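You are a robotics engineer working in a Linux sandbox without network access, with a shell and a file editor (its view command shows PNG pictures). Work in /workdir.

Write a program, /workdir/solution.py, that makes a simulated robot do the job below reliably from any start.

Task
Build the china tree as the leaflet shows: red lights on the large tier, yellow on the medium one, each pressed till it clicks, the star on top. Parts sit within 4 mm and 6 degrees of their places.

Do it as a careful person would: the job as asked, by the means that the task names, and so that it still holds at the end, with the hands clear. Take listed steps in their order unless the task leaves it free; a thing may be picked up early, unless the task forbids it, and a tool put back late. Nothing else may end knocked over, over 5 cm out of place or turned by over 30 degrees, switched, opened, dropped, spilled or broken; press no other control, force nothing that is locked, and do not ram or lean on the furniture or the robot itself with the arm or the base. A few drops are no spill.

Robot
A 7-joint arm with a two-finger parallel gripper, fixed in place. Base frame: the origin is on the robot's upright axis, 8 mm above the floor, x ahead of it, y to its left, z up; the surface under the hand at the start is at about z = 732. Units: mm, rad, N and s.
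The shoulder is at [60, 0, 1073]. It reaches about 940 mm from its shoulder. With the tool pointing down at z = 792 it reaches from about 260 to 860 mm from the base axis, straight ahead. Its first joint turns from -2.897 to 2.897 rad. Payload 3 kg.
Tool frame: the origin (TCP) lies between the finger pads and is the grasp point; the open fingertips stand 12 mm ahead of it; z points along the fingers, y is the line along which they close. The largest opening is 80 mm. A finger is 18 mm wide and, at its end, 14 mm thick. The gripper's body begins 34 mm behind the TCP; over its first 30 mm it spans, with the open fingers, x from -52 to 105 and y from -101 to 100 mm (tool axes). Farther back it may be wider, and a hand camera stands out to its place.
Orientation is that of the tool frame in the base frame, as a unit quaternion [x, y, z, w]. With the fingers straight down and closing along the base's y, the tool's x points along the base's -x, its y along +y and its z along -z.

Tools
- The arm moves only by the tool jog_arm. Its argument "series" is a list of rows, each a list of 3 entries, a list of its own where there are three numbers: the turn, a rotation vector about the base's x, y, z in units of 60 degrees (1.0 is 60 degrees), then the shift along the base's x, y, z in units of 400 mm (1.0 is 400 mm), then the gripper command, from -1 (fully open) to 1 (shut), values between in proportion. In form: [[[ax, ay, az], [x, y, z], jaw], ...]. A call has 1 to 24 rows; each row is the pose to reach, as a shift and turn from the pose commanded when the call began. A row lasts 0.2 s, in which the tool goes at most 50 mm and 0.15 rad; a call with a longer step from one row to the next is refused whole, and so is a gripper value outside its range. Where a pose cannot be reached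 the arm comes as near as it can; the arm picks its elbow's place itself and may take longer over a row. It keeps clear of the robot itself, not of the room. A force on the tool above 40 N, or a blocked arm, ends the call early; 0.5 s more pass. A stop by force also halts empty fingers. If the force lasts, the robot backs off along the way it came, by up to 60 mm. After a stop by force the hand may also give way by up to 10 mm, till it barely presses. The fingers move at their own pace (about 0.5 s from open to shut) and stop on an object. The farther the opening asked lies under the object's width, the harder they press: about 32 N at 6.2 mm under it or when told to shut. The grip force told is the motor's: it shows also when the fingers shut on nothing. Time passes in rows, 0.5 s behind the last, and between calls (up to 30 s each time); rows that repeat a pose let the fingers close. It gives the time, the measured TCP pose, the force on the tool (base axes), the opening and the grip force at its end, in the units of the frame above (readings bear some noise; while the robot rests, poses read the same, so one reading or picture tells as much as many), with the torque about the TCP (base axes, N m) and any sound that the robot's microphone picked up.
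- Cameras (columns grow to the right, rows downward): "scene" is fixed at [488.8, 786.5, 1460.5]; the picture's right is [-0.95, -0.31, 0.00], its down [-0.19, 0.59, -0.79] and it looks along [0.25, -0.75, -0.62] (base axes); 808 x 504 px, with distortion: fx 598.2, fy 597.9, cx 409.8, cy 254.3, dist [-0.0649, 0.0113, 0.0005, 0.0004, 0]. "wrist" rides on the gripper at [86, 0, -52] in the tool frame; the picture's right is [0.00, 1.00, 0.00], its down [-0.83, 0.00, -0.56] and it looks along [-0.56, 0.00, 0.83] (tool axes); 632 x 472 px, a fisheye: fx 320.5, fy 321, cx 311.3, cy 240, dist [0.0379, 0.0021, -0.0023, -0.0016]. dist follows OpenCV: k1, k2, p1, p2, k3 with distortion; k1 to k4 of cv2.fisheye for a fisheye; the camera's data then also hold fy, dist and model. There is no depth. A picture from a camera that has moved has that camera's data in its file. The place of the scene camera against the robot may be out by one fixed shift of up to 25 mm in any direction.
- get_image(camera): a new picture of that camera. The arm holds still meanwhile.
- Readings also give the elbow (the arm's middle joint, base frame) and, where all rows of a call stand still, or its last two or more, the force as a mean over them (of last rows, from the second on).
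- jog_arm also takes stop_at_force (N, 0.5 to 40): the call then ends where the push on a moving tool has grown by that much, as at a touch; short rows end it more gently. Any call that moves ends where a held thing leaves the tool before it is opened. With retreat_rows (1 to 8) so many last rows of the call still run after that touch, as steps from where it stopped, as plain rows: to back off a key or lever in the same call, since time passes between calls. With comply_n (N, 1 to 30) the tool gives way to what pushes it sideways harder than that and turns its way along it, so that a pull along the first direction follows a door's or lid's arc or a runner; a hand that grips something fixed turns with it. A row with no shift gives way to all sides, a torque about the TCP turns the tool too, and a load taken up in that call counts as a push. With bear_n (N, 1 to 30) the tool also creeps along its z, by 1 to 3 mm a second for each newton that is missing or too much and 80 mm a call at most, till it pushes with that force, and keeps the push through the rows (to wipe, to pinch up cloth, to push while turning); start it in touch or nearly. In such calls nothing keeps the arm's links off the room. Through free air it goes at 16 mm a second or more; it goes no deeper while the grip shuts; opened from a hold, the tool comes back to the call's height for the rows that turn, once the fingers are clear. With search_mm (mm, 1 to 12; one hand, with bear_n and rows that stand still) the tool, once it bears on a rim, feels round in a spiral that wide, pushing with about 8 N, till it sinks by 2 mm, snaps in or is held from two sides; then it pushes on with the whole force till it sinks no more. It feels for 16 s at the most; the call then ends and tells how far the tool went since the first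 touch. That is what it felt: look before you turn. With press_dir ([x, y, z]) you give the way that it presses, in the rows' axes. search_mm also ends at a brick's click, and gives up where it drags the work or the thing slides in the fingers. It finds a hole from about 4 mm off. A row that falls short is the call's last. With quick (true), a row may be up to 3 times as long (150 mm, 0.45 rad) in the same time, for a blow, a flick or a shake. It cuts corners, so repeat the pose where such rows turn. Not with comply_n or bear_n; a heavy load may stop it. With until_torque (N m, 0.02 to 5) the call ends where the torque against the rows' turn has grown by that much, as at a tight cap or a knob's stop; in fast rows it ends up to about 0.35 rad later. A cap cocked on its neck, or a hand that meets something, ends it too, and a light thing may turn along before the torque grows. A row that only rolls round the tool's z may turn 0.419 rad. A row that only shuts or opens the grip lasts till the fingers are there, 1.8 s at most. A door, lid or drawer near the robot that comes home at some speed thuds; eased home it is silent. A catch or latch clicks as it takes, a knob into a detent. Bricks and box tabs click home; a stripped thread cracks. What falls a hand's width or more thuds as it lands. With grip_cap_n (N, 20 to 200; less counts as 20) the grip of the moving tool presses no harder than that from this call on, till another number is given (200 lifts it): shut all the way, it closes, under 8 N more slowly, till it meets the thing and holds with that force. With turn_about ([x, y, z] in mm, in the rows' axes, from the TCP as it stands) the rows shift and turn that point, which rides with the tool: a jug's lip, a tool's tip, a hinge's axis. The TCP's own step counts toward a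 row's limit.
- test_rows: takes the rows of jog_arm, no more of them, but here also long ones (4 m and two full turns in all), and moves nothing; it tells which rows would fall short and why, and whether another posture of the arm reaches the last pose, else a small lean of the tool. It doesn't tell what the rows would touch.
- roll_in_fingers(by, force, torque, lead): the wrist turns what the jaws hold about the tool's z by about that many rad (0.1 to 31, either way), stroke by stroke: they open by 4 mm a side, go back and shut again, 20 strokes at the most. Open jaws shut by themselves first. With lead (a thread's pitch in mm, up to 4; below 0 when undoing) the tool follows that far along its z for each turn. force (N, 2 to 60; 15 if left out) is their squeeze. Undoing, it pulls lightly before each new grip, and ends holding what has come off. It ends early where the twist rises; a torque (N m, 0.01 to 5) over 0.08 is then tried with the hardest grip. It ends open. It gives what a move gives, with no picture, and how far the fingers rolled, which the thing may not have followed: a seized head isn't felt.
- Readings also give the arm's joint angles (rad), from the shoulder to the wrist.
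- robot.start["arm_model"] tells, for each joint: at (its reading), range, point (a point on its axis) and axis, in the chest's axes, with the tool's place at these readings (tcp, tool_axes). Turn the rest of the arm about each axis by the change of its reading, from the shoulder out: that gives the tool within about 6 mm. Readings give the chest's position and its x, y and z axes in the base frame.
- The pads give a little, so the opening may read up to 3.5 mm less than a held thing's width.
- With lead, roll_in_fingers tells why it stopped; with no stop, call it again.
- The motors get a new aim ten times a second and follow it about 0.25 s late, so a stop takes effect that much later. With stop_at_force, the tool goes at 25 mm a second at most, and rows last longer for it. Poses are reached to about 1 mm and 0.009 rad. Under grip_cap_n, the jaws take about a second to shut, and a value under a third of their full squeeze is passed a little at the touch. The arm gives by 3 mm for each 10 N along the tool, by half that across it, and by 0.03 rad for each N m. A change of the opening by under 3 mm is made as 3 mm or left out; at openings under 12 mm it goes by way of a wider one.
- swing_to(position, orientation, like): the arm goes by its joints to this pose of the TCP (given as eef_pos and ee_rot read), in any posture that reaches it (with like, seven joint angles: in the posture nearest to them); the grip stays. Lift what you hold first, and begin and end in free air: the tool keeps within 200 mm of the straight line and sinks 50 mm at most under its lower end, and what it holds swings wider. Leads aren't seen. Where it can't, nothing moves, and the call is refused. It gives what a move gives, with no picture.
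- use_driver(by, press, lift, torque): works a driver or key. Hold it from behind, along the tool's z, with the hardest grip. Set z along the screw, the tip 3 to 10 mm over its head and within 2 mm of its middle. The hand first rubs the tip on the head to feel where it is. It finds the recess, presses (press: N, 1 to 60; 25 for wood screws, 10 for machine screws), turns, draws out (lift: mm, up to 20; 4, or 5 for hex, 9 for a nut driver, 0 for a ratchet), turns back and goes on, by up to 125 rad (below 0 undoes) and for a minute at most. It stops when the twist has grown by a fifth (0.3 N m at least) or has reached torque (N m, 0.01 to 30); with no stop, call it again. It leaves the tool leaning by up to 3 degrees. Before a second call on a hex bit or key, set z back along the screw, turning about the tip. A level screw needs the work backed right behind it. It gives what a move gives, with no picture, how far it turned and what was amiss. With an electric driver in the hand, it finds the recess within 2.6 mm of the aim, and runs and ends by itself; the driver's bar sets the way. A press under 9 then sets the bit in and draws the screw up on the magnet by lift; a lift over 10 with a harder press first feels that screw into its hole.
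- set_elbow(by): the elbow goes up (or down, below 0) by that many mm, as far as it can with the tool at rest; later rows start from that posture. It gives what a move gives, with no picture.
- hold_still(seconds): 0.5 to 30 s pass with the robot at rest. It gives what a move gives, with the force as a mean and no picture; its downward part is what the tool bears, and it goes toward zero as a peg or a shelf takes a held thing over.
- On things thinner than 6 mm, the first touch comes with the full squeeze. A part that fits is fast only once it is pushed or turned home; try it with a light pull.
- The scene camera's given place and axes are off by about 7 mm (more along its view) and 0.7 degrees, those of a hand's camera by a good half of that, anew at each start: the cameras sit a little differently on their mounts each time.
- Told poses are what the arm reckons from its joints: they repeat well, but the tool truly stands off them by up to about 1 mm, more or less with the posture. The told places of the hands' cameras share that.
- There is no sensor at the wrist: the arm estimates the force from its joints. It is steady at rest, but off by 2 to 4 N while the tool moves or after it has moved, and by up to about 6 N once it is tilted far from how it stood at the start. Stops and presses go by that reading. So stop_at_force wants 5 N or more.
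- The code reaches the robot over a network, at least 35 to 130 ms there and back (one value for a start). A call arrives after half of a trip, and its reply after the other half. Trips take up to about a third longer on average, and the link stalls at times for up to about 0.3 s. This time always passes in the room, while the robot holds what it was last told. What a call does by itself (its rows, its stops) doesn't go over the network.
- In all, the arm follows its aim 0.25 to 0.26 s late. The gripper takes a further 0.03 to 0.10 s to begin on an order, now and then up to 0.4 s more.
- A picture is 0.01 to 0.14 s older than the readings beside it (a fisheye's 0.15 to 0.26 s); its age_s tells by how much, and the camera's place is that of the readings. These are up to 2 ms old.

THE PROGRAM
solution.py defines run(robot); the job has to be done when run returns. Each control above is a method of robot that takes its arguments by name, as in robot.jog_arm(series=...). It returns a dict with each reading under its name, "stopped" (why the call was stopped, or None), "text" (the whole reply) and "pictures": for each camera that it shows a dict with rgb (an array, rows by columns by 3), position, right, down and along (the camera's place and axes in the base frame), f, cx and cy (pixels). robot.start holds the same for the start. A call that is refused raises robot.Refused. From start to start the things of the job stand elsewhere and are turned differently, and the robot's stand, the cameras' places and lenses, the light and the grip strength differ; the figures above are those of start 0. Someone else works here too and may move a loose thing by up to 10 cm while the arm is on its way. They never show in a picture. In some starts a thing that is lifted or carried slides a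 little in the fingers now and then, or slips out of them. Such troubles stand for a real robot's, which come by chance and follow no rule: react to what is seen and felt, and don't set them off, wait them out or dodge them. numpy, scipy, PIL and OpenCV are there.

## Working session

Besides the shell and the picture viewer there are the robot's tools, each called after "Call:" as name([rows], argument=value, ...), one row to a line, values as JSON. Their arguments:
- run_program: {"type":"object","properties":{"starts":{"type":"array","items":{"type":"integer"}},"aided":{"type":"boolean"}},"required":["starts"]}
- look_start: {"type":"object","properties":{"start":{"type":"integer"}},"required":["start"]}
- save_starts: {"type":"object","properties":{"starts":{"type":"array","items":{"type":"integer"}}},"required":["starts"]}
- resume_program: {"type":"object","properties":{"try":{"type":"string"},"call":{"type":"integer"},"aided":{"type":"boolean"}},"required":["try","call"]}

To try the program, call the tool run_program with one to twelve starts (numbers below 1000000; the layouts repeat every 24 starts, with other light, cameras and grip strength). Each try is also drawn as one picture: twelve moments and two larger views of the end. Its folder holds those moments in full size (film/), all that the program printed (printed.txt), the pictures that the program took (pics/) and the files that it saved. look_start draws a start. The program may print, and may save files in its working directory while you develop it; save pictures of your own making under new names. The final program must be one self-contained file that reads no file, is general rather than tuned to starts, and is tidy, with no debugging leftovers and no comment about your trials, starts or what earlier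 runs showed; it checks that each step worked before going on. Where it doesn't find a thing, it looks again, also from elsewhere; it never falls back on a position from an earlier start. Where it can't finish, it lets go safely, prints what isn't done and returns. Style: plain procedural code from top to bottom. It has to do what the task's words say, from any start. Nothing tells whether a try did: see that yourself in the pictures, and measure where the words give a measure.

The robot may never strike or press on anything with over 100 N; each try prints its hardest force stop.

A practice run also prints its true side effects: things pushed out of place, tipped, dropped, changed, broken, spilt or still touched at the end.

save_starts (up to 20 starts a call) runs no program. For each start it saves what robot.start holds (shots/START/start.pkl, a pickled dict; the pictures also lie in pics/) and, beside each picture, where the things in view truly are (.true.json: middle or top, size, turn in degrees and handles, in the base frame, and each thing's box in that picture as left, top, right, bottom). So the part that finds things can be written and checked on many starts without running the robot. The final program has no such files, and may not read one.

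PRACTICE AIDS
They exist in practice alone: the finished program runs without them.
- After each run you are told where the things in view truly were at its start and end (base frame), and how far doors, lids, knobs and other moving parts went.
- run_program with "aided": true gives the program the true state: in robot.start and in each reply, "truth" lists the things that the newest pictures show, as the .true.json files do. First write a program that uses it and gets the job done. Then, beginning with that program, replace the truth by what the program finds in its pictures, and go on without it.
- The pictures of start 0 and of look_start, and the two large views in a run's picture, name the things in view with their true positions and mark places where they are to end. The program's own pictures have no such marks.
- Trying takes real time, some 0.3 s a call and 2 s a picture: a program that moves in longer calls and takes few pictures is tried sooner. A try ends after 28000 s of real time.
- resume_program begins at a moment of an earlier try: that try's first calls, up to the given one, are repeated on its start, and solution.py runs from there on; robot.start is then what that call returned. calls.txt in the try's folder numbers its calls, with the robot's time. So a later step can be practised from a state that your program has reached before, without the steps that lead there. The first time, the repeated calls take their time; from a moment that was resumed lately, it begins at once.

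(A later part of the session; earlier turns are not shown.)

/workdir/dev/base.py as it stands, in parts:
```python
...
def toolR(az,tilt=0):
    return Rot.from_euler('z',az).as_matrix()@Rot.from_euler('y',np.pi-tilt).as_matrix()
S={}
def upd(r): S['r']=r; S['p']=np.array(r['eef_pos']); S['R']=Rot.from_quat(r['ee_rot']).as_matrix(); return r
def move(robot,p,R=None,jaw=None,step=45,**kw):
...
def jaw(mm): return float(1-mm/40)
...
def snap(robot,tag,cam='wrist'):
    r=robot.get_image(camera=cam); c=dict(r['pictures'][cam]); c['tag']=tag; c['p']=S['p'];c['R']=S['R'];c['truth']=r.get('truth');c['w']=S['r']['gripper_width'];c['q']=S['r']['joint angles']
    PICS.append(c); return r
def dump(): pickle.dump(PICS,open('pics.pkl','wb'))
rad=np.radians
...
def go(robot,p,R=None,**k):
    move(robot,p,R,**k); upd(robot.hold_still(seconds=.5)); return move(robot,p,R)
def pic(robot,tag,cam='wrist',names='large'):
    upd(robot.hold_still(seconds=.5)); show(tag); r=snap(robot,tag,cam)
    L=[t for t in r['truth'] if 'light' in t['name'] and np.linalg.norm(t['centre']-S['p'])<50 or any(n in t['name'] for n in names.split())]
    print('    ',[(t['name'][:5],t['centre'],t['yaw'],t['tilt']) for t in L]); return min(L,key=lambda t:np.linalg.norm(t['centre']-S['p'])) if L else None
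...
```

Call:
run_program(starts=[0,24,48,72,96,120], aided=true)

```text
start 0: the program ran to its end; ended at 177 s after 150 calls; force stops 0; side effects: none; picture: runs/011_start0/film.png
truly, at the start (base frame, mm): china tree plinth middle [677.0, 57.0, 776.0], turned -90.0 degrees; large tree tier middle [680.0, 318.0, 771.0], turned 12.0 degrees; medium tree tier middle [701.0, -122.0, 769.0], turned -89.0 degrees; small tree tier middle [680.0, -352.0, 774.0], turned -41.0 degrees; tree star middle [542.0, -241.0, 773.0], turned -95.0 degrees; red tree light middle [512.0, -334.0, 738.0], turned 40.0 degrees; red tree light middle [868.0, -222.0, 738.0], turned 155.0 degrees; red tree light middle [406.0, -123.0, 738.0], turned -153.0 degrees; red tree light middle [537.0, 87.0, 738.0], turned 133.0 degrees; yellow tree light middle [824.0, 62.0, 738.0], turned -166.0 degrees; yellow tree light middle [472.0, 16.0, 738.0], turned -60.0 degrees; yellow tree light middle [558.0, 146.0, 738.0], turned -128.0 degrees; yellow tree light middle [443.0, -277.0, 738.0], turned 172.0 degrees; drilled teak block middle [549.0, -159.0, 742.0], turned -95.0 degrees
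truly, at the end (base frame, mm): china tree plinth middle [677.0, 57.0, 776.0], turned -90.0 degrees; large tree tier middle [678.0, 57.0, 805.0], turned 43.0 degrees; medium tree tier middle [678.0, 56.0, 861.0], turned -100.0 degrees; small tree tier middle [680.0, -352.0, 774.0], turned -41.0 degrees; tree star middle [542.0, -241.0, 773.0], turned -95.0 degrees; red tree light middle [512.0, -334.0, 738.0], turned 40.0 degrees; red tree light middle [868.0, -222.0, 738.0], turned 155.0 degrees; red tree light middle [589.0, 60.0, 799.0], turned -137.0 degrees; red tree light middle [537.0, 87.0, 738.0], turned 133.0 degrees; yellow tree light middle [824.0, 62.0, 738.0], turned -166.0 degrees; yellow tree light middle [622.0, 67.0, 865.0], turned 96.0 degrees; yellow tree light middle [558.0, 146.0, 738.0], turned -128.0 degrees; yellow tree light middle [443.0, -277.0, 738.0], turned 172.0 degrees; drilled teak block middle [549.0, -159.0, 742.0], turned -95.0 degrees; china tree leaflet middle [977.0, 254.0, 865.0], turned -93.0 degrees
p']
in 86.8 [578.9, 59.2, 804.5] F [-1.0, 0.3, 6.0] w 10.9 31.8 []
     [('large', [677.0, 56.0, 806.0], 43.0, 1), ('mediu', [701.0, -122.0, 769.0], -89.0, 0), ('small', [680.0, -352.0, 774.0], -41.0, 0), ('red t', [588.0, 59.0, 799.0], -137.0, 1)]
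grip 99.1 [701.0, -122.5, 799.1] F [-1.7, -0.2, 2.9] w 39.7 32.1 []
lift 101.0 [701.0, -122.0, 928.9] F [-0.2, -0.1, -1.1] w 39.7 32.2 []
over 105.1 [677.3, 57.4, 929.7] F [-1.5, 0.9, -1.3] w 39.7 32.1 []
stopped stopped in row 10: the force on the tool changed by as much as was asked; the commanded pose now lies on the row's line, as far along as the tool got
down 107.6 [677.3, 57.1, 890.9] F [-0.5, -0.1, -0.8] w 39.7 31.8 ["stopped in row 10: the force on the tool changed by as much as was asked; the commanded pose now lies on the row's line, as far along as the tool got"]
{'name': 'medium tree tier', 'centre': [678.0, 57.0, 861.0], 'size': [150.0, 150.0, 74.0], 'yaw': -91.0, 'tilt': 0, 'foot_top_z': [824.0, 898.0]}
grip 119.3 [472.2, 15.8, 746.3] F [-0.7, -0.2, -0.1] w 10.9 31.7 []
stopped stopped in row 14: the held thing left the tool; the commanded pose is now the measured one
lay 126.2 [400.0, 199.6, 746.6] F [0.2, 0.1, 0.2] w 0.0 24.1 []
stopped stopped in row 14: the force on the tool changed by as much as was asked; the commanded pose now lies on the row's line, as far along as the tool got
grip 143.1 [428.5, 147.3, 747.1] F [-0.4, -0.6, 0.8] w 11.2 31.5 []
h4 155.3 [606.9, 58.1, 867.8] F [-0.8, 0.9, -0.1] w 11.2 31.9 []
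     [('mediu', [678.0, 57.0, 861.0], -91.0, 0), ('yello', [616.0, 58.0, 871.0], 105.0, 3)]
push 163.9 [605.5, 58.1, 857.7] F [-2.9, 1.9, 4.2] w 11.2 31.9 []
push 164.7 [605.1, 58.6, 856.6] F [-4.5, 0.7, 4.1] w 11.2 31.4 []
push 165.5 [604.8, 58.1, 856.0] F [-5.2, 1.1, 5.6] w 11.2 33.0 []
push 166.2 [604.6, 58.4, 855.6] F [-8.0, 0.8, 7.1] w 11.2 32.0 []
push 167.0 [604.1, 58.7, 854.3] F [-8.2, 0.5, 7.0] w 11.2 32.2 []
push 167.8 [604.0, 58.8, 853.3] F [-8.7, 0.9, 8.5] w 11.2 31.9 []
push 168.6 [604.0, 58.8, 853.2] F [-8.5, 0.7, 8.1] w 11.2 31.6 []
push 169.3 [603.4, 58.7, 852.2] F [-11.1, 1.0, 9.9] w 11.2 32.3 []
push 170.1 [602.9, 59.0, 851.1] F [-10.4, 1.1, 9.5] w 11.2 31.9 []
push 170.9 [602.6, 59.0, 850.5] F [-10.5, 1.1, 9.0] w 11.2 31.9 []
in 172.0 [602.6, 59.1, 850.3] F [-10.6, 1.1, 8.6] w 11.2 31.9 []
     [('large', [678.0, 57.0, 805.0], 43.0, 0), ('mediu', [663.0, 57.0, 873.0], -93.0, 23), ('small', [680.0, -352.0, 774.0], -41.0, 0), ('yello', [612.0, 59.0, 853.0], 105.0, 1)]

start 24: the program ran to its end; ended at 177 s after 156 calls; force stops 10, the hardest at 232 N; side effects: none; picture: runs/011_start24/film.png
truly, at the start (base frame, mm): china tree plinth middle [677.0, 57.0, 786.0], turned -90.0 degrees; large tree tier middle [680.0, 318.0, 781.0], turned 12.0 degrees; medium tree tier middle [701.0, -122.0, 779.0], turned -89.0 degrees; small tree tier middle [680.0, -352.0, 784.0], turned -41.0 degrees; tree star middle [542.0, -241.0, 783.0], turned -95.0 degrees; red tree light middle [512.0, -334.0, 748.0], turned 40.0 degrees; red tree light middle [868.0, -222.0, 748.0], turned 155.0 degrees; red tree light middle [406.0, -123.0, 748.0], turned -153.0 degrees; red tree light middle [537.0, 87.0, 748.0], turned 133.0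 degrees; yellow tree light middle [824.0, 62.0, 748.0], turned -166.0 degrees; yellow tree light middle [472.0, 16.0, 748.0], turned -60.0 degrees; yellow tree light middle [558.0, 146.0, 748.0], turned -128.0 degrees; yellow tree light middle [443.0, -277.0, 748.0], turned 172.0 degrees; drilled teak block middle [549.0, -159.0, 752.0], turned -95.0 degrees
truly, at the end (base frame, mm): china tree plinth middle [677.0, 57.0, 786.0], turned -90.0 degrees; large tree tier middle [678.0, 57.0, 815.0], turned 45.0 degrees; medium tree tier middle [625.0, -48.0, 819.0], turned -132.0 degrees; small tree tier middle [680.0, -352.0, 784.0], turned -41.0 degrees; tree star middle [541.0, -243.0, 783.0], turned -94.0 degrees; red tree light middle [512.0, -334.0, 748.0], turned 40.0 degrees; red tree light middle [868.0, -222.0, 748.0], turned 155.0 degrees; red tree light middle [591.0, 58.0, 815.0], turned 164.0 degrees; red tree light middle [537.0, 87.0, 748.0], turned 133.0 degrees; yellow tree light middle [824.0, 62.0, 748.0], turned -166.0 degrees; yellow tree light middle [576.0, -16.0, 749.0], turned -57.0 degrees; yellow tree light middle [558.0, 146.0, 748.0], turned -128.0 degrees; yellow tree light middle [443.0, -277.0, 748.0], turned 172.0 degrees; drilled teak block middle [546.0, -162.0, 752.0], turned -94.0 degrees; china tree leaflet middle [977.0, 254.0, 875.0], turned -93.0 degrees
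56.7, 928.6] F [2.4, 0.4, 1.8] w 39.8 37.2 ["stopped in row 3: the force on the tool changed by as much as was asked; the commanded pose now lies on the row's line, as far along as the tool got"]
{'name': 'medium tree tier', 'centre': [685.0, 46.0, 889.0], 'size': [150.0, 150.0, 74.0], 'yaw': -85.0, 'tilt': 22, 'foot_top_z': [817.0, 961.0]}
stopped stopped in row 2: the force on the tool passed its limit at 153 N (the readings are from after the stop); the commanded pose is now the measured one
stopped stopped in row 1: the force on the tool passed its limit at 58 N (the readings are from after the stop); the commanded pose is now the measured one
grip 118.1 [473.1, 15.2, 754.7] F [1.6, -1.1, 1.6] w 19.9 4.7 ['stopped in row 1: the force on the tool passed its limit at 58 N (the readings are from after the stop); the commanded pose is now the measured one']
stopped stopped in row 1: the force on the tool passed its limit at 59 N (the readings are from after the stop); the commanded pose is now the measured one
lay 126.1 [400.2, 199.6, 754.7] F [2.0, -6.8, 25.1] w 11.2 37.1 []
stopped stopped in row 5: the force on the tool changed by as much as was asked; the commanded pose now lies on the row's line, as far along as the tool got
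grip 143.2 [399.9, 203.0, 757.2] F [2.1, 0.5, 2.2] w 10.9 37.2 []
h4 155.1 [612.5, 40.5, 869.3] F [-11.5, -4.6, 17.8] w 10.9 36.8 []
     [('mediu', [656.0, 11.0, 893.0], -97.0, 48), ('red t', [599.0, 56.0, 835.0], 163.0, 16), ('yello', [622.0, 40.0, 865.0], -134.0, 13)]
push 163.8 [610.4, 40.0, 867.0] F [-4.1, -1.3, 11.8] w 10.9 36.9 []
push 164.6 [609.8, 40.1, 866.4] F [-5.5, -2.0, 13.0] w 10.9 37.1 []
push 165.4 [609.8, 40.3, 866.4] F [-8.4, -2.1, 15.0] w 10.9 37.4 []
push 166.2 [609.4, 39.6, 865.4] F [-7.4, -2.0, 14.8] w 10.9 37.3 []
push 166.9 [609.4, 39.6, 865.2] F [-8.7, -2.4, 17.7] w 10.9 36.5 []
push 167.7 [609.1, 39.4, 864.9] F [-11.1, -3.6, 22.0] w 10.9 36.6 []
push 168.5 [608.8, 39.5, 864.6] F [-10.3, -4.6, 23.1] w 10.9 37.3 []
push 169.3 [608.3, 39.3, 864.1] F [-12.3, -5.7, 26.2] w 10.9 37.3 []
push 170.0 [607.8, 39.0, 863.3] F [-12.3, -5.5, 26.7] w 10.9 37.5 []
push 170.8 [607.7, 39.1, 863.2] F [-13.5, -6.7, 28.4] w 10.9 36.9 []
in 171.9 [607.6, 39.2, 863.1] F [-13.8, -6.7, 28.1] w 10.9 37.2 []
     [('large', [684.0, 55.0, 822.0], 46.0, 9), ('mediu', [651.0, 10.0, 887.0], -97.0, 47), ('small', [680.0, -352.0, 784.0], -41.0, 0), ('red t', [598.0, 55.0, 834.0], 164.0, 16), ('yello', [617.0, 39.0, 860.0], -133.0, 17)]

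start 48: the program ran to its end; ended at 182 s after 150 calls; force stops 9, the hardest at 240 N; side effects: none; picture: runs/011_start48/film.png
truly, at the start (base frame, mm): china tree plinth middle [677.0, 57.0, 790.0], turned -90.0 degrees; large tree tier middle [680.0, 318.0, 785.0], turned 12.0 degrees; medium tree tier middle [701.0, -122.0, 783.0], turned -89.0 degrees; small tree tier middle [680.0, -352.0, 788.0], turned -41.0 degrees; tree star middle [542.0, -241.0, 786.0], turned -95.0 degrees; red tree light middle [513.0, -334.0, 752.0], turned 40.0 degrees; red tree light middle [869.0, -222.0, 752.0], turned 155.0 degrees; red tree light middle [406.0, -123.0, 752.0], turned -153.0 degrees; red tree light middle [537.0, 87.0, 752.0], turned 133.0 degrees; yellow tree light middle [823.0, 63.0, 752.0], turned -166.0 degrees; yellow tree light middle [472.0, 16.0, 752.0], turned -60.0 degrees; yellow tree light middle [558.0, 146.0, 752.0], turned -128.0 degrees; yellow tree light middle [443.0, -277.0, 752.0], turned 172.0 degrees
truly, at the end (base frame, mm): large tree tier middle [676.0, 57.0, 819.0], turned 46.0 degrees; medium tree tier middle [675.0, 57.0, 875.0], turned -90.0 degrees; small tree tier middle [680.0, -352.0, 788.0], turned -41.0 degrees; tree star middle [542.0, -241.0, 786.0], turned -95.0 degrees; red tree light middle [513.0, -334.0, 752.0], turned 40.0 degrees; red tree light middle [869.0, -222.0, 752.0], turned 155.0 degrees; red tree light middle [589.0, 56.0, 818.0], turned 134.0 degrees; red tree light middle [537.0, 87.0, 752.0], turned 133.0 degrees; yellow tree light middle [823.0, 63.0, 752.0], turned -166.0 degrees; yellow tree light middle [614.0, 58.0, 872.0], turned 114.0 degrees; yellow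 tree light middle [558.0, 146.0, 752.0], turned -128.0 degrees; yellow tree light middle [443.0, -277.0, 752.0], turned 172.0 degrees; drilled teak block middle [549.0, -159.0, 756.0], turned -95.0 degrees; china tree leaflet middle [977.0, 254.0, 879.0], turned -93.0 degrees
.6, 0.3, 2.1] w 40.0 40.7 ['stopped in row 1: the force on the tool passed its limit at 48 N (the readings are from after the stop); the commanded pose is now the measured one']
lift 107.1 [700.8, -123.1, 929.1] F [-1.2, -0.8, -2.2] w 40.0 39.8 []
over 111.5 [677.3, 57.3, 930.3] F [-0.8, 0.8, -2.8] w 40.0 40.2 []
stopped stopped in row 8: the force on the tool changed by as much as was asked; the commanded pose now lies on the row's line, as far along as the tool got
down 113.6 [676.8, 57.4, 904.6] F [-0.1, -0.6, 0.2] w 40.0 40.4 ["stopped in row 8: the force on the tool changed by as much as was asked; the commanded pose now lies on the row's line, as far along as the tool got"]
{'name': 'medium tree tier', 'centre': [675.0, 58.0, 875.0], 'size': [150.0, 150.0, 74.0], 'yaw': -89.0, 'tilt': 0, 'foot_top_z': [838.0, 912.0]}
stopped stopped in row 2: the force on the tool passed its limit at 128 N (the readings are from after the stop); the commanded pose is now the measured one
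stopped stopped in row 1: the force on the tool passed its limit at 40 N (the readings are from after the stop); the commanded pose is now the measured one
grip 126.2 [473.1, 16.3, 758.3] F [-0.4, 0.8, -0.4] w 11.2 40.8 []
stopped stopped in row 1: the force on the tool passed its limit at 174 N (the readings are from after the stop); the commanded pose is now the measured one
lay 134.4 [400.2, 200.1, 758.4] F [-3.8, -6.9, 36.5] w 11.2 39.9 []
stopped stopped in row 2: the force on the tool passed its limit at 40 N (the readings are from after the stop); the commanded pose is now the measured one
stopped stopped in row 2: the force on the tool changed by as much as was asked; the commanded pose now lies on the row's line, as far along as the tool got
grip 151.6 [394.8, 205.1, 760.8] F [-0.2, -1.6, -0.3] w 10.4 39.8 []
h4 163.9 [604.4, 57.3, 888.2] F [-0.3, -3.0, -1.5] w 10.4 40.0 []
     [('mediu', [675.0, 58.0, 875.0], -89.0, 0), ('yello', [614.0, 57.0, 883.0], 114.0, 0)]
push 173.1 [604.1, 57.2, 879.7] F [0.0, -3.0, 4.4] w 10.4 40.6 []
push 173.9 [603.9, 57.3, 878.2] F [1.7, -3.1, 2.7] w 10.4 39.9 []
push 174.7 [603.9, 57.3, 877.9] F [1.4, -3.2, 3.1] w 10.4 39.9 []
push 175.6 [604.0, 57.4, 876.6] F [2.0, -2.9, 3.3] w 10.4 39.9 ['heard: snap']
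in 176.7 [603.9, 57.5, 876.6] F [1.9, -2.8, 3.3] w 10.4 40.3 []
     [('large', [676.0, 57.0, 819.0], 46.0, 0), ('mediu', [674.0, 58.0, 876.0], -90.0, 3), ('small', [680.0, -352.0, 788.0], -41.0, 0), ('yello', [613.0, 58.0, 871.0], 113.0, 3)]

start 72: the program ran to its end; ended at 188 s after 156 calls; force stops 10, the hardest at 298 N; side effects: none; picture: runs/011_start72/film.png
truly, at the start (base frame, mm): china tree plinth middle [677.0, 57.0, 790.0], turned -90.0 degrees; large tree tier middle [680.0, 318.0, 786.0], turned 12.0 degrees; medium tree tier middle [701.0, -122.0, 784.0], turned -89.0 degrees; small tree tier middle [680.0, -352.0, 789.0], turned -41.0 degrees; tree star middle [542.0, -241.0, 787.0], turned -95.0 degrees; red tree light middle [513.0, -334.0, 753.0], turned 40.0 degrees; red tree light middle [869.0, -222.0, 753.0], turned 155.0 degrees; red tree light middle [406.0, -123.0, 753.0], turned -153.0 degrees; red tree light middle [537.0, 87.0, 753.0], turned 133.0 degrees; yellow tree light middle [823.0, 63.0, 753.0], turned -166.0 degrees; yellow tree light middle [472.0, 16.0, 753.0], turned -60.0 degrees; yellow tree light middle [558.0, 146.0, 753.0], turned -128.0 degrees; yellow tree light middle [443.0, -277.0, 753.0], turned 172.0 degrees; drilled teak block middle [549.0, -159.0, 757.0], turned -95.0 degrees
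truly, at the end (base frame, mm): large tree tier middle [677.0, 57.0, 820.0], turned 44.0 degrees; medium tree tier middle [677.0, 57.0, 876.0], turned -87.0 degrees; small tree tier middle [680.0, -352.0, 789.0], turned -41.0 degrees; tree star middle [542.0, -241.0, 787.0], turned -95.0 degrees; red tree light middle [513.0, -334.0, 753.0], turned 40.0 degrees; red tree light middle [869.0, -222.0, 753.0], turned 155.0 degrees; red tree light middle [589.0, 58.0, 818.0], turned -108.0 degrees; red tree light middle [537.0, 87.0, 753.0], turned 133.0 degrees; yellow tree light middle [823.0, 63.0, 753.0], turned -166.0 degrees; yellow tree light middle [309.0, -52.0, 753.0], turned -110.0 degrees; yellow tree light middle [558.0, 146.0, 753.0], turned -128.0 degrees; yellow tree light middle [443.0, -277.0, 753.0], turned 172.0 degrees; drilled teak block middle [549.0, -159.0, 757.0], turned -95.0 degrees; china tree leaflet middle [977.0, 254.0, 879.0], turned -93.0 degrees
y as much as was asked; the commanded pose now lies on the row's line, as far along as the tool got
down 113.5 [677.0, 57.8, 904.4] F [0.3, 0.3, 1.1] w 40.0 32.8 ["stopped in row 8: the force on the tool changed by as much as was asked; the commanded pose now lies on the row's line, as far along as the tool got"]
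{'name': 'medium tree tier', 'centre': [677.0, 55.0, 876.0], 'size': [150.0, 150.0, 74.0], 'yaw': -88.0, 'tilt': 0, 'foot_top_z': [839.0, 913.0]}
stopped stopped in row 2: the force on the tool passed its limit at 113 N (the readings are from after the stop); the commanded pose is now the measured one
stopped stopped in row 1: the force on the tool passed its limit at 71 N (the readings are from after the stop); the commanded pose is now the measured one
grip 125.9 [474.3, 15.8, 759.4] F [-0.3, -0.6, 0.9] w 20.2 0.0 ['stopped in row 1: the force on the tool passed its limit at 71 N (the readings are from after the stop); the commanded pose is now the measured one']
stopped stopped in row 1: the force on the tool passed its limit at 137 N (the readings are from after the stop); the commanded pose is now the measured one
lay 134.6 [401.1, 200.6, 758.8] F [3.7, -2.4, 34.0] w 11.2 33.1 []
stopped stopped in row 2: the force on the tool changed by as much as was asked; the commanded pose now lies on the row's line, as far along as the tool got
grip 152.1 [403.2, 204.4, 761.4] F [-0.9, 0.7, 2.0] w 10.9 33.3 []
h4 165.1 [607.1, 52.4, 891.5] F [-0.4, 1.8, 1.3] w 10.9 32.7 []
     [('mediu', [677.0, 55.0, 876.0], -88.0, 0), ('yello', [616.0, 52.0, 886.0], 170.0, 0)]
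push 174.1 [606.5, 52.9, 881.5] F [-0.3, 0.2, 4.6] w 10.9 32.9 []
push 174.9 [606.0, 52.6, 880.5] F [-0.5, 1.7, 4.9] w 10.9 32.7 []
push 175.7 [606.0, 52.6, 880.4] F [-0.5, 1.5, 4.9] w 10.9 32.9 []
push 176.5 [606.4, 52.8, 879.6] F [-1.9, 0.8, 5.8] w 10.9 33.2 []
push 177.3 [605.6, 53.0, 878.7] F [-4.0, 0.8, 8.5] w 10.9 32.8 []
push 178.1 [605.3, 53.4, 878.0] F [-3.7, 0.1, 8.6] w 10.9 32.8 []
push 178.9 [605.2, 53.3, 877.7] F [-3.9, 0.9, 9.0] w 10.9 33.4 []
push 179.7 [604.8, 52.9, 877.2] F [-6.4, 0.5, 9.6] w 10.9 33.3 []
push 180.5 [604.6, 53.0, 876.8] F [-7.0, 0.4, 11.5] w 10.9 32.8 []
push 181.3 [603.8, 53.6, 875.6] F [-8.8, 0.4, 12.2] w 10.9 32.6 []
in 182.4 [603.8, 53.8, 875.5] F [-8.5, 0.8, 11.9] w 10.9 32.8 []
     [('large', [677.0, 56.0, 820.0], 44.0, 0), ('mediu', [669.0, 56.0, 884.0], -88.0, 15), ('small', [680.0, -352.0, 789.0], -41.0, 0), ('yello', [613.0, 54.0, 870.0], 170.0, 1)]

start 96: the program ran to its end; ended at 181 s after 156 calls; force stops 2, the hardest at 40 N; side effects: none; picture: runs/011_start96/film.png
truly, at the start (base frame, mm): china tree plinth middle [677.0, 57.0, 777.0], turned -90.0 degrees; large tree tier middle [680.0, 318.0, 772.0], turned 12.0 degrees; medium tree tier middle [701.0, -122.0, 770.0], turned -89.0 degrees; small tree tier middle [680.0, -352.0, 775.0], turned -41.0 degrees; tree star middle [542.0, -241.0, 774.0], turned -95.0 degrees; red tree light middle [513.0, -334.0, 740.0], turned 40.0 degrees; red tree light middle [869.0, -222.0, 740.0], turned 155.0 degrees; red tree light middle [406.0, -123.0, 740.0], turned -153.0 degrees; red tree light middle [537.0, 87.0, 740.0], turned 133.0 degrees; yellow tree light middle [823.0, 63.0, 740.0], turned -166.0 degrees; yellow tree light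 middle [472.0, 16.0, 740.0], turned -60.0 degrees; yellow tree light middle [558.0, 146.0, 740.0], turned -128.0 degrees; yellow tree light middle [443.0, -277.0, 740.0], turned 172.0 degrees; drilled teak block middle [549.0, -159.0, 743.0], turned -95.0 degrees
truly, at the end (base frame, mm): china tree plinth middle [677.0, 57.0, 777.0], turned -90.0 degrees; large tree tier middle [678.0, 57.0, 806.0], turned 44.0 degrees; medium tree tier middle [660.0, 57.0, 872.0], turned -91.0 degrees; small tree tier middle [680.0, -352.0, 775.0], turned -41.0 degrees; tree star middle [542.0, -241.0, 774.0], turned -95.0 degrees; red tree light middle [513.0, -334.0, 740.0], turned 40.0 degrees; red tree light middle [869.0, -222.0, 740.0], turned 155.0 degrees; red tree light middle [590.0, 58.0, 805.0], turned -164.0 degrees; red tree light middle [537.0, 87.0, 740.0], turned 133.0 degrees; yellow tree light middle [823.0, 63.0, 740.0], turned -166.0 degrees; yellow tree light middle [422.0, -104.0, 749.0], turned -40.0 degrees; yellow tree light middle [558.0, 146.0, 740.0], turned -128.0 degrees; yellow tree light middle [443.0, -277.0, 740.0], turned 172.0 degrees; drilled teak block middle [549.0, -159.0, 743.0], turned -95.0 degrees; china tree leaflet middle [977.0, 254.0, 866.0], turned -93.0 degrees
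 804.5] F [-3.4, 2.8, 12.1] w 10.9 20.8 []
push 90.0 [577.0, 58.3, 804.1] F [-4.6, 2.0, 12.5] w 10.9 20.9 []
in 91.1 [577.0, 58.3, 804.0] F [-4.7, 2.1, 12.3] w 10.9 21.4 []
     [('large', [670.0, 58.0, 816.0], 45.0, 11), ('mediu', [701.0, -122.0, 770.0], -89.0, 0), ('small', [680.0, -352.0, 775.0], -41.0, 0), ('red t', [586.0, 58.0, 798.0], -165.0, 1)]
grip 103.2 [701.0, -122.9, 800.6] F [1.2, -0.4, 5.1] w 39.9 21.2 []
lift 105.1 [700.8, -121.1, 927.2] F [1.6, 1.6, -2.6] w 39.9 21.0 []
over 109.1 [676.9, 56.6, 930.4] F [1.9, 2.2, -1.2] w 39.9 21.2 []
stopped stopped in row 10: the force on the tool changed by as much as was asked; the commanded pose now lies on the row's line, as far along as the tool got
down 111.6 [676.9, 57.4, 892.3] F [1.8, 1.2, -0.7] w 39.9 21.0 ["stopped in row 10: the force on the tool changed by as much as was asked; the commanded pose now lies on the row's line, as far along as the tool got"]
{'name': 'medium tree tier', 'centre': [677.0, 57.0, 862.0], 'size': [150.0, 150.0, 74.0], 'yaw': -91.0, 'tilt': 0, 'foot_top_z': [825.0, 899.0]}
grip 123.2 [471.9, 16.1, 746.0] F [3.2, 0.6, 1.2] w 11.3 21.0 []
lay 130.9 [399.9, 199.7, 746.7] F [2.1, 0.6, 1.0] w 11.3 21.1 []
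stopped stopped in row 12: the force on the tool changed by as much as was asked; the commanded pose now lies on the row's line, as far along as the tool got
grip 148.6 [395.3, 205.7, 748.6] F [1.8, -0.7, 2.8] w 10.9 20.9 []
h4 160.4 [606.1, 57.3, 876.6] F [2.5, 0.9, 0.3] w 10.9 20.9 []
     [('mediu', [677.0, 57.0, 862.0], -91.0, 0), ('yello', [615.0, 57.0, 872.0], 135.0, 0)]
push 168.8 [604.8, 58.4, 866.7] F [0.0, -1.2, 4.3] w 10.9 21.6 []
push 169.6 [604.5, 58.4, 865.7] F [-0.5, -1.1, 4.4] w 10.9 20.7 []
push 170.3 [604.8, 58.2, 865.1] F [-0.4, -0.7, 5.0] w 10.9 21.2 []
push 171.1 [604.5, 58.4, 864.6] F [-0.3, -0.8, 5.3] w 10.9 20.9 []
push 171.8 [604.8, 58.3, 863.5] F [-1.1, -0.7, 5.3] w 10.9 20.9 []
push 172.6 [604.2, 58.7, 862.6] F [-1.3, -1.4, 5.7] w 10.9 21.0 []
push 173.4 [603.9, 58.8, 862.1] F [-2.4, -1.2, 6.8] w 10.9 21.3 []
push 174.2 [603.2, 59.0, 860.7] F [-5.7, -0.4, 5.3] w 10.9 21.3 []
push 175.0 [603.1, 58.9, 860.5] F [-4.2, 0.6, 7.5] w 10.9 20.8 []
push 175.8 [604.5, 57.4, 857.4] F [-0.8, 0.6, 2.5] w 11.5 21.0 []
in 176.8 [605.8, 57.5, 856.7] F [1.3, 0.2, 1.9] w 11.3 20.5 []
     [('large', [678.0, 57.0, 806.0], 44.0, 0), ('mediu', [660.0, 57.0, 872.0], -91.0, 22), ('small', [680.0, -352.0, 775.0], -41.0, 0), ('yello', [616.0, 58.0, 858.0], 136.0, 18)]

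start 120: the program ran to its end; ended at 177 s after 156 calls; force stops 15, the hardest at 307 N; side effects: none; picture: runs/011_start120/film.png
truly, at the start (base frame, mm): china tree plinth middle [677.0, 57.0, 789.0], turned -90.0 degrees; large tree tier middle [680.0, 318.0, 785.0], turned 12.0 degrees; medium tree tier middle [701.0, -122.0, 783.0], turned -89.0 degrees; small tree tier middle [680.0, -352.0, 788.0], turned -41.0 degrees; tree star middle [542.0, -241.0, 786.0], turned -95.0 degrees; red tree light middle [513.0, -334.0, 752.0], turned 40.0 degrees; red tree light middle [869.0, -222.0, 752.0], turned 155.0 degrees; red tree light middle [406.0, -123.0, 752.0], turned -153.0 degrees; red tree light middle [537.0, 87.0, 752.0], turned 133.0 degrees; yellow tree light middle [823.0, 63.0, 752.0], turned -166.0 degrees; yellow tree light middle [472.0, 16.0, 752.0], turned -60.0 degrees; yellow tree light middle [558.0, 146.0, 752.0], turned -128.0 degrees; yellow tree light middle [443.0, -277.0, 752.0], turned 172.0 degrees; drilled teak block middle [549.0, -159.0, 756.0], turned -95.0 degrees
truly, at the end (base frame, mm): china tree plinth middle [673.0, 55.0, 789.0], turned -90.0 degrees; large tree tier middle [483.0, 53.0, 791.0], turned 13.0 degrees; medium tree tier middle [740.0, -79.0, 783.0], turned -96.0 degrees; small tree tier middle [680.0, -352.0, 788.0], turned -41.0 degrees; tree star middle [542.0, -241.0, 786.0], turned -95.0 degrees; red tree light middle [513.0, -334.0, 752.0], turned 40.0 degrees; red tree light middle [869.0, -222.0, 752.0], turned 155.0 degrees; red tree light middle [408.0, 100.0, 784.0], turned 162.0 degrees; yellow tree light middle [823.0, 63.0, 752.0], turned -166.0 degrees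; yellow tree light middle [557.0, 144.0, 752.0], turned 120.0 degrees; yellow tree light middle [443.0, -277.0, 752.0], turned 172.0 degrees; drilled teak block middle [549.0, -160.0, 756.0], turned -95.0 degrees
N (the readings are from after the stop); the commanded pose is now the measured one
stopped stopped in row 2: the force on the tool passed its limit at 62 N (the readings are from after the stop); the commanded pose is now the measured one
grip 123.0 [478.2, 23.0, 830.6] F [1.0, 0.9, 1.2] w 0.0 18.7 []
stopped stopped in row 7: the force on the tool passed its limit at 48 N (the readings are from after the stop); the commanded pose is now the measured one
stopped stopped in row 4: the force on the tool passed its limit at 107 N (the readings are from after the stop); the commanded pose is now the measured one
stopped stopped in row 1: the force on the tool passed its limit at 122 N (the readings are from after the stop); the commanded pose is now the measured one
lay 129.4 [404.6, 193.3, 759.3] F [0.9, 0.8, 0.5] w 0.0 19.1 ['stopped in row 1: the force on the tool passed its limit at 122 N (the readings are from after the stop); the commanded pose is now the measured one']
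stopped stopped in row 4: the force on the tool passed its limit at 50 N (the readings are from after the stop); the commanded pose is now the measured one
stopped stopped in row 1: the force on the tool passed its limit at 47 N (the readings are from after the stop); the commanded pose is now the measured one
stopped stopped in row 6: the force on the tool changed by as much as was asked; the commanded pose now lies on the row's line, as far along as the tool got
grip 144.3 [543.0, 159.4, 767.8] F [0.8, 2.4, 1.2] w 0.0 18.6 []
h4 156.0 [492.0, -72.6, 806.3] F [-0.8, 3.3, -1.0] w 0.0 18.4 []
     [('mediu', [740.0, -79.0, 783.0], -96.0, 0)]
push 164.5 [492.4, -72.5, 795.3] F [-2.3, 3.7, 1.1] w 0.0 18.6 []
push 165.3 [492.4, -72.3, 794.3] F [-2.1, 3.5, 1.0] w 0.0 18.7 []
push 166.0 [492.3, -72.4, 793.5] F [-1.9, 3.0, 0.6] w 0.0 18.5 []
push 166.8 [492.2, -72.7, 792.3] F [-1.4, 3.0, 0.9] w 0.0 18.6 []
push 167.6 [492.1, -72.8, 791.8] F [-1.0, 2.8, 0.9] w 0.0 19.0 []
push 168.3 [492.7, -72.6, 790.2] F [-1.2, 2.0, 1.4] w 0.0 18.7 []
push 169.1 [492.5, -72.4, 788.9] F [-1.3, 1.6, 0.6] w 0.0 18.6 []
push 169.8 [492.5, -72.3, 788.2] F [-1.0, 1.7, 0.6] w 0.0 19.2 []
push 170.6 [492.1, -72.6, 787.2] F [-0.6, 1.1, 0.2] w 0.0 18.8 []
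push 171.4 [492.3, -72.6, 786.6] F [-0.8, 1.4, -0.1] w 0.0 18.4 []
in 172.4 [492.2, -72.6, 786.6] F [-0.8, 1.4, 0.0] w 0.0 18.6 []
     [('large', [483.0, 53.0, 791.0], 13.0, 4), ('mediu', [740.0, -79.0, 783.0], -96.0, 0), ('small', [680.0, -352.0, 788.0], -41.0, 0)]
```

```bash
cd /workdir; cat runs/011*/printed.txt | cut -c1-200 | head -30; for d in runs/01[1-6]*; do echo $d; grep -B1 heard $d/printed.txt; done
```

```text
[('chi', [677.0, 57.0, 776.0]), ('lar', [680.0, 318.0, 771.0]), ('med', [701.0, -122.0, 769.0]), ('sma', [680.0, -352.0, 774.0]), ('tre', [542.0, -241.0, 773.0]), ('red', [512.0, -334.0, 738.0]), ('re
grip 12.7 [680.6, 318.2, 804.2] F [-3.0, -0.9, 4.7] w 52.8 31.9 []
lift 14.7 [679.8, 318.2, 927.7] F [-0.8, -0.2, -3.2] w 52.8 32.9 []
over 19.4 [676.7, 56.8, 930.1] F [-0.3, -0.4, -3.1] w 52.8 32.2 []
stopped stopped in row 22: the force on the tool changed by as much as was asked; the commanded pose now lies on the row's line, as far along as the tool got
down 24.2 [677.9, 56.5, 838.3] F [-1.9, 0.0, -2.1] w 52.8 32.4 ["stopped in row 22: the force on the tool changed by as much as was asked; the commanded pose now lies on the row's line, as far along a
{'name': 'large tree tier', 'centre': [678.0, 57.0, 805.0], 'size': [210.0, 210.0, 78.0], 'yaw': 44.0, 'tilt': 0, 'foot_top_z': [766.0, 844.0]}
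grip 36.1 [406.4, -122.5, 745.6] F [-0.7, 0.5, 1.0] w 10.9 32.5 []
lay 43.2 [400.2, 200.0, 747.0] F [-0.2, -0.5, -0.5] w 11.2 31.9 []
stopped stopped in row 14: the force on the tool changed by as much as was asked; the commanded pose now lies on the row's line, as far along as the tool got
grip 61.3 [404.7, 207.4, 747.5] F [-0.2, -0.3, 1.4] w 10.9 31.8 []
h4 74.5 [579.2, 59.1, 817.5] F [-2.4, 0.9, 1.0] w 10.9 31.9 []
     [('large', [678.0, 57.0, 805.0], 44.0, 0), ('red t', [589.0, 59.0, 812.0], -137.0, 1)]
push 83.2 [578.8, 58.9, 808.2] F [-2.9, -1.3, 6.4] w 10.9 32.2 []
push 84.0 [578.4, 59.2, 806.8] F [-2.5, -0.9, 6.0] w 10.9 32.2 []
push 84.8 [578.3, 59.2, 806.6] F [-3.7, -0.2, 6.5] w 10.9 32.2 []
push 85.6 [578.9, 59.2, 804.5] F [-1.6, 0.0, 6.8] w 10.9 31.7 ['heard: snap']
in 86.8 [578.9, 59.2, 804.5] F [-1.0, 0.3, 6.0] w 10.9 31.8 []
     [('large', [677.0, 56.0, 806.0], 43.0, 1), ('mediu', [701.0, -122.0, 769.0], -89.0, 0), ('small', [680.0, -352.0, 774.0], -41.0, 0), ('red t', [588.0, 59.0, 799.0], -137.0, 1)]
grip 99.1 [701.0, -122.5, 799.1] F [-1.7, -0.2, 2.9] w 39.7 32.1 []
lift 101.0 [701.0, -122.0, 928.9] F [-0.2, -0.1, -1.1] w 39.7 32.2 []
over 105.1 [677.3, 57.4, 929.7] F [-1.5, 0.9, -1.3] w 39.7 32.1 []
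stopped stopped in row 10: the force on the tool changed by as much as was asked; the commanded pose now lies on the row's line, as far along as the tool got
down 107.6 [677.3, 57.1, 890.9] F [-0.5, -0.1, -0.8] w 39.7 31.8 ["stopped in row 10: the force on the tool changed by as much as was asked; the commanded pose now lies on the row's line, as far along
{'name': 'medium tree tier', 'centre': [678.0, 57.0, 861.0], 'size': [150.0, 150.0, 74.0], 'yaw': -91.0, 'tilt': 0, 'foot_top_z': [824.0, 898.0]}
grip 119.3 [472.2, 15.8, 746.3] F [-0.7, -0.2, -0.1] w 10.9 31.7 []
stopped stopped in row 14: the held thing left the tool; the commanded pose is now the measured one
lay 126.2 [400.0, 199.6, 746.6] F [0.2, 0.1, 0.2] w 0.0 24.1 []
stopped stopped in row 14: the force on the tool changed by as much as was asked; the commanded pose now lies on the row's line, as far along as the tool got
grip 143.1 [428.5, 147.3, 747.1] F [-0.4, -0.6, 0.8] w 11.2 31.5 []
runs/011_start0
push 84.8 [578.3, 59.2, 806.6] F [-3.7, -0.2, 6.5] w 10.9 32.2 []
push 85.6 [578.9, 59.2, 804.5] F [-1.6, 0.0, 6.8] w 10.9 31.7 ['heard: snap']
runs/011_start120
runs/011_start24
runs/011_start48
push 174.7 [603.9, 57.3, 877.9] F [1.4, -3.2, 3.1] w 10.4 39.9 []
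push 175.6 [604.0, 57.4, 876.6] F [2.0, -2.9, 3.3] w 10.4 39.9 ['heard: snap']
runs/011_start72
runs/011_start96
```

```bash
cd /workdir; cat >> dev/base.py <<'E'
import builtins
def log(*a):
    with open('log.txt','a') as f: builtins.print(*a,file=f)
E
cat dev/base.py > solution.py; cat >> solution.py <<'E'
print=log
def run(robot):
    upd(robot.start); S['jaw']=jaw(12); Z=732.4; UP=np.array([0,0,1.])
    move(robot,[450,0,1000],toolR(0)); upd(robot.swing_to(position=[500,100,950],orientation=[0,1,0,0],like=[.2,0,0,2.5,0,.6,.2]))
    for name,c,top,rs in(('L',[680,318],78,89.3),('M',[701,-122],74,62.4)):
      for az,r in((90,rs),(-90,rs),(90,rs+25)):
        a=rad(180+(12 if name=='L' else 46)); p=np.array([*c,0])+r*np.array([np.cos(a),np.sin(a),0]); R=toolR(a-np.pi+rad(az))
        move(robot,[*p[:2],900],toolR(0)); go(robot,[*p[:2],900],R); move(robot,[*p[:2],Z+top-24]); move(robot,[*p[:2],Z+top-48],step=1,stop_at_force=6); log('PALM',name,az,r,Z+top-S['p'][2],S['r']['wrist_force'],S['r']['ft_torque']); pic(robot,'palm'); move(robot,S['p']+UP*100)
    move(robot,[420,300,900],toolR(0))
    for az,t,ro in [(0,-80,0),(0,-70,0),(0,-62,0),(0,-55,0),(0,-50,0),(0,-40,0),(0,-20,0),(0,0,0),(0,15,0),(0,22,0),(0,30,0),(0,38,0),(0,48,0),(0,0,15),(0,0,25),(0,0,35),(0,0,50),(0,0,-25),(0,0,-35),(0,0,-50)]:
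        R=toolR(rad(100 if t<-30 else -40 if t>30 else 35),rad(t))@Rot.from_euler('x',rad(ro)).as_matrix()
        c=[380,130] if t<-30 else [400,280]
        box=np.array([[x,y,z] for x in(-52,105) for y in(-101,101) for z in(-34,-64)]+[[x,y,12.5] for x in(-9,9) for y in(-20,20)]); h=-(box@R.T)[:,2].min()
        go(robot,[*c,Z+140],R); move(robot,[*c,Z+h+15],R); r=move(robot,[*c,Z+max(h-40,8)],R,step=2.5,stop_at_force=6)
        log('PROBE',t,ro,'h',round(S['p'][2]-Z,1),'box',round(h,1),'n',S['R'][2]*100,r['wrist_force'],r['ft_torque'],r['joint angles']); 
        if t in(-70,48): snap(robot,'x','scene')
        move(robot,[*c,Z+140],R)
    dump()
E
```

```text
(no output)
```

Call:
run_program(starts=[0], aided=true)

```text
start 0: the program ran to its end; ended at 302 s after 227 calls; force stops 0; side effects: none; picture: runs/012_start0/film.png
truly, at the start (base frame, mm): china tree plinth middle [677.0, 57.0, 776.0], turned -90.0 degrees; large tree tier middle [680.0, 318.0, 771.0], turned 12.0 degrees; medium tree tier middle [701.0, -122.0, 769.0], turned -89.0 degrees; small tree tier middle [680.0, -352.0, 774.0], turned -41.0 degrees; tree star middle [542.0, -241.0, 773.0], turned -95.0 degrees; red tree light middle [512.0, -334.0, 738.0], turned 40.0 degrees; red tree light middle [868.0, -222.0, 738.0], turned 155.0 degrees; red tree light middle [406.0, -123.0, 738.0], turned -153.0 degrees; red tree light middle [537.0, 87.0, 738.0], turned 133.0 degrees; yellow tree light middle [824.0, 62.0, 738.0], turned -166.0 degrees; yellow tree light middle [472.0, 16.0, 738.0], turned -60.0 degrees; yellow tree light middle [558.0, 146.0, 738.0], turned -128.0 degrees; yellow tree light middle [443.0, -277.0, 738.0], turned 172.0 degrees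; drilled teak block middle [549.0, -159.0, 742.0], turned -95.0 degrees
truly, at the end (base frame, mm): china tree plinth middle [677.0, 57.0, 776.0], turned -90.0 degrees; large tree tier middle [681.0, 318.0, 771.0], turned 12.0 degrees; medium tree tier middle [701.0, -122.0, 769.0], turned -89.0 degrees; small tree tier middle [680.0, -352.0, 774.0], turned -41.0 degrees; red tree light middle [868.0, -222.0, 738.0], turned 155.0 degrees; red tree light middle [537.0, 87.0, 738.0], turned 133.0 degrees; yellow tree light middle [824.0, 62.0, 738.0], turned -166.0 degrees; yellow tree light middle [558.0, 146.0, 738.0], turned -128.0 degrees
```

```bash
cd /workdir; grep -E "PALM|PROBE|limit|short" runs/012*/log.txt | cut -c1-190; python3 - <<'E'
import pickle,cv2,numpy as np
P=pickle.load(open('/workdir/runs/012_start0/pics.pkl','rb'))
cv2.imwrite('/workdir/v/s.png',np.hstack([cv2.resize(P[i]['rgb'][150:504,408:808,::-1],None,fx=2,fy=2,interpolation=cv2.INTER_CUBIC) for i in(6,7)]))
E
```

```text
PALM L 90 89.3 34.69999999999993 [-1.9, 0.2, 0.9] [-0.03, -0.19, 0.04]
PALM L -90 89.3 34.799999999999955 [-1.0, 0.5, 2.2] [-0.11, -0.19, -0.02]
PALM L 90 114.3 35.19999999999993 [-1.4, 0.6, -0.1] [-0.1, -0.2, 0.01]
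PALM M 90 62.4 26.699999999999932 [-0.4, 0.3, 1.6] [-0.05, 0.01, -0.02]
PALM M -90 62.4 27.299999999999955 [-0.6, 0.0, 1.4] [0.03, 0.01, -0.02]
PALM M 90 87.4 34.799999999999955 [0.9, 0.1, 0.6] [-0.08, 0.1, 0.02]
PROBE -80 0 h 43.2 box 45.3 n [ 98.39  -0.51 -17.86] [-1.6, -1.2, 0.0] [-0.15, -0.26, 0.42] [0.421, 0.766, 0.403, 2.236, -1.056, 1.719, -0.012]
PROBE -70 0 h 33.5 box 37.2 n [ 94.04  -0.25 -34.  ] [-1.0, -0.5, 0.0] [0.0, -0.33, 0.39] [0.353, 0.691, 0.424, 2.311, -1.077, 1.545, -0.033]
PROBE -62 0 h 24.2 box 30.0 n [ 87.98  -0.17 -47.54] [-1.3, -2.3, 1.7] [0.05, -0.3, 0.31] [0.311, 0.627, 0.417, 2.375, -1.094, 1.372, -0.051]
PROBE -55 0 h 16.4 box 23.1 n [ 81.75   0.06 -57.59] [-2.3, -0.4, 5.0] [0.28, -0.23, 0.27] [0.281, 0.583, 0.401, 2.421, -1.107, 1.227, -0.07]
PROBE -50 0 h 14.3 box 18.0 n [ 76.25   0.5  -64.7 ] [-0.8, 0.1, 0.6] [0.01, -0.18, 0.21] [0.255, 0.539, 0.387, 2.461, -1.117, 1.119, -0.093]
PROBE -40 0 h 15.0 box 15.4 n [ 64.21  -0.38 -76.66] [-0.8, -0.6, 1.0] [0.1, -0.22, 0.13] [0.204, 0.457, 0.358, 2.541, -1.145, 0.904, -0.129]
PROBE -20 0 h 14.4 box 14.8 n [ 34.31  -0.09 -93.93] [-0.2, -0.3, 1.6] [0.12, -0.08, 0.21] [0.274, 0.552, 0.368, 2.295, -0.29, 0.703, 0.269]
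PROBE 0 0 h 12.3 box 12.5 n [   0.06   -0.19 -100.  ] [-0.8, 0.7, -0.2] [-0.19, -0.14, 0.03] [0.394, 0.48, 0.194, 2.508, -0.511, 0.185, 0.463]
PROBE 15 0 h 14.2 box 14.4 n [-25.9   -0.24 -96.59] [-1.8, -0.8, 2.6] [-0.14, -0.01, -0.06] [1.042, 0.576, -0.494, 2.562, -0.88, -0.323, 0.93]
PROBE 22 0 h 14.5 box 15.0 n [-37.43  -0.14 -92.73] [-0.5, 1.6, 1.5] [-0.39, 0.1, -0.11] [-0.117, 0.618, 0.588, 2.403, -2.243, 0.283, 1.927]
PROBE 30 0 h 14.6 box 23.1 n [-50.45   0.04 -86.34] [-0.4, -0.4, 1.4] [-0.25, 0.1, -0.21] [-0.661, 0.997, 0.998, 2.522, -2.431, 0.691, 1.702]
PROBE 38 0 h 47.3 box 37.9 n [-57.81  -7.17 -81.28] [-2.0, 0.2, 0.8] [-0.21, -0.01, -0.01] [-0.778, 1.714, 1.325, 2.541, -2.346, 1.95, 2.077]
PROBE 48 0 h 50.7 box 55.3 n [-61.15  -7.91 -78.73] [-2.3, 0.3, 0.4] [-0.17, -0.11, 0.04] [-0.77, 1.724, 1.325, 2.545, -2.381, 1.995, 2.075]
PROBE 0 15 h 16.9 box 17.3 n [  0.16 -26.15 -96.52] [-1.8, -0.7, 1.9] [-0.05, -0.31, -0.04] [-0.653, 1.405, 1.271, 2.388, -1.789, 1.484, 1.136]
PROBE 0 25 h 19.3 box 19.8 n [  0.05 -42.17 -90.67] [-1.1, -1.3, 1.1] [0.11, -0.11, 0.01] [-0.524, 1.318, 1.255, 2.36, -1.768, 1.58, 1.222]
PROBE 0 35 h 24.3 box 30.1 n [ -0.57 -57.02 -82.15] [-1.2, 0.0, 1.6] [-0.03, -0.09, 0.16] [-0.391, 1.239, 1.223, 2.327, -1.735, 1.676, 1.295]
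PROBE 0 50 h 48.7 box 55.5 n [  0.12 -75.99 -65.01] [-1.6, 0.5, 1.3] [0.01, -0.14, -0.02] [-0.201, 1.143, 1.183, 2.26, -1.644, 1.857, 1.353]
PROBE 0 -25 h 19.6 box 19.8 n [ -0.    41.96 -90.77] [-1.5, -0.2, 1.1] [-0.07, -0.12, -0.05] [-0.932, 1.436, 1.138, 2.391, -1.443, 0.873, 0.679]
PROBE 0 -35 h 24.4 box 30.1 n [ -0.34  56.9  -82.23] [0.2, -1.1, 0.9] [-0.02, 0.0, 0.04] [-0.963, 1.433, 1.098, 2.389, -1.253, 0.756, 0.496]
PROBE 0 -50 h 49.2 box 55.5 n [  0.12  76.4  -64.52] [-0.2, -1.8, 1.7] [0.06, -0.21, 0.11] [-1.023, 1.449, 1.101, 2.395, -0.885, 0.717, 0.185]
```

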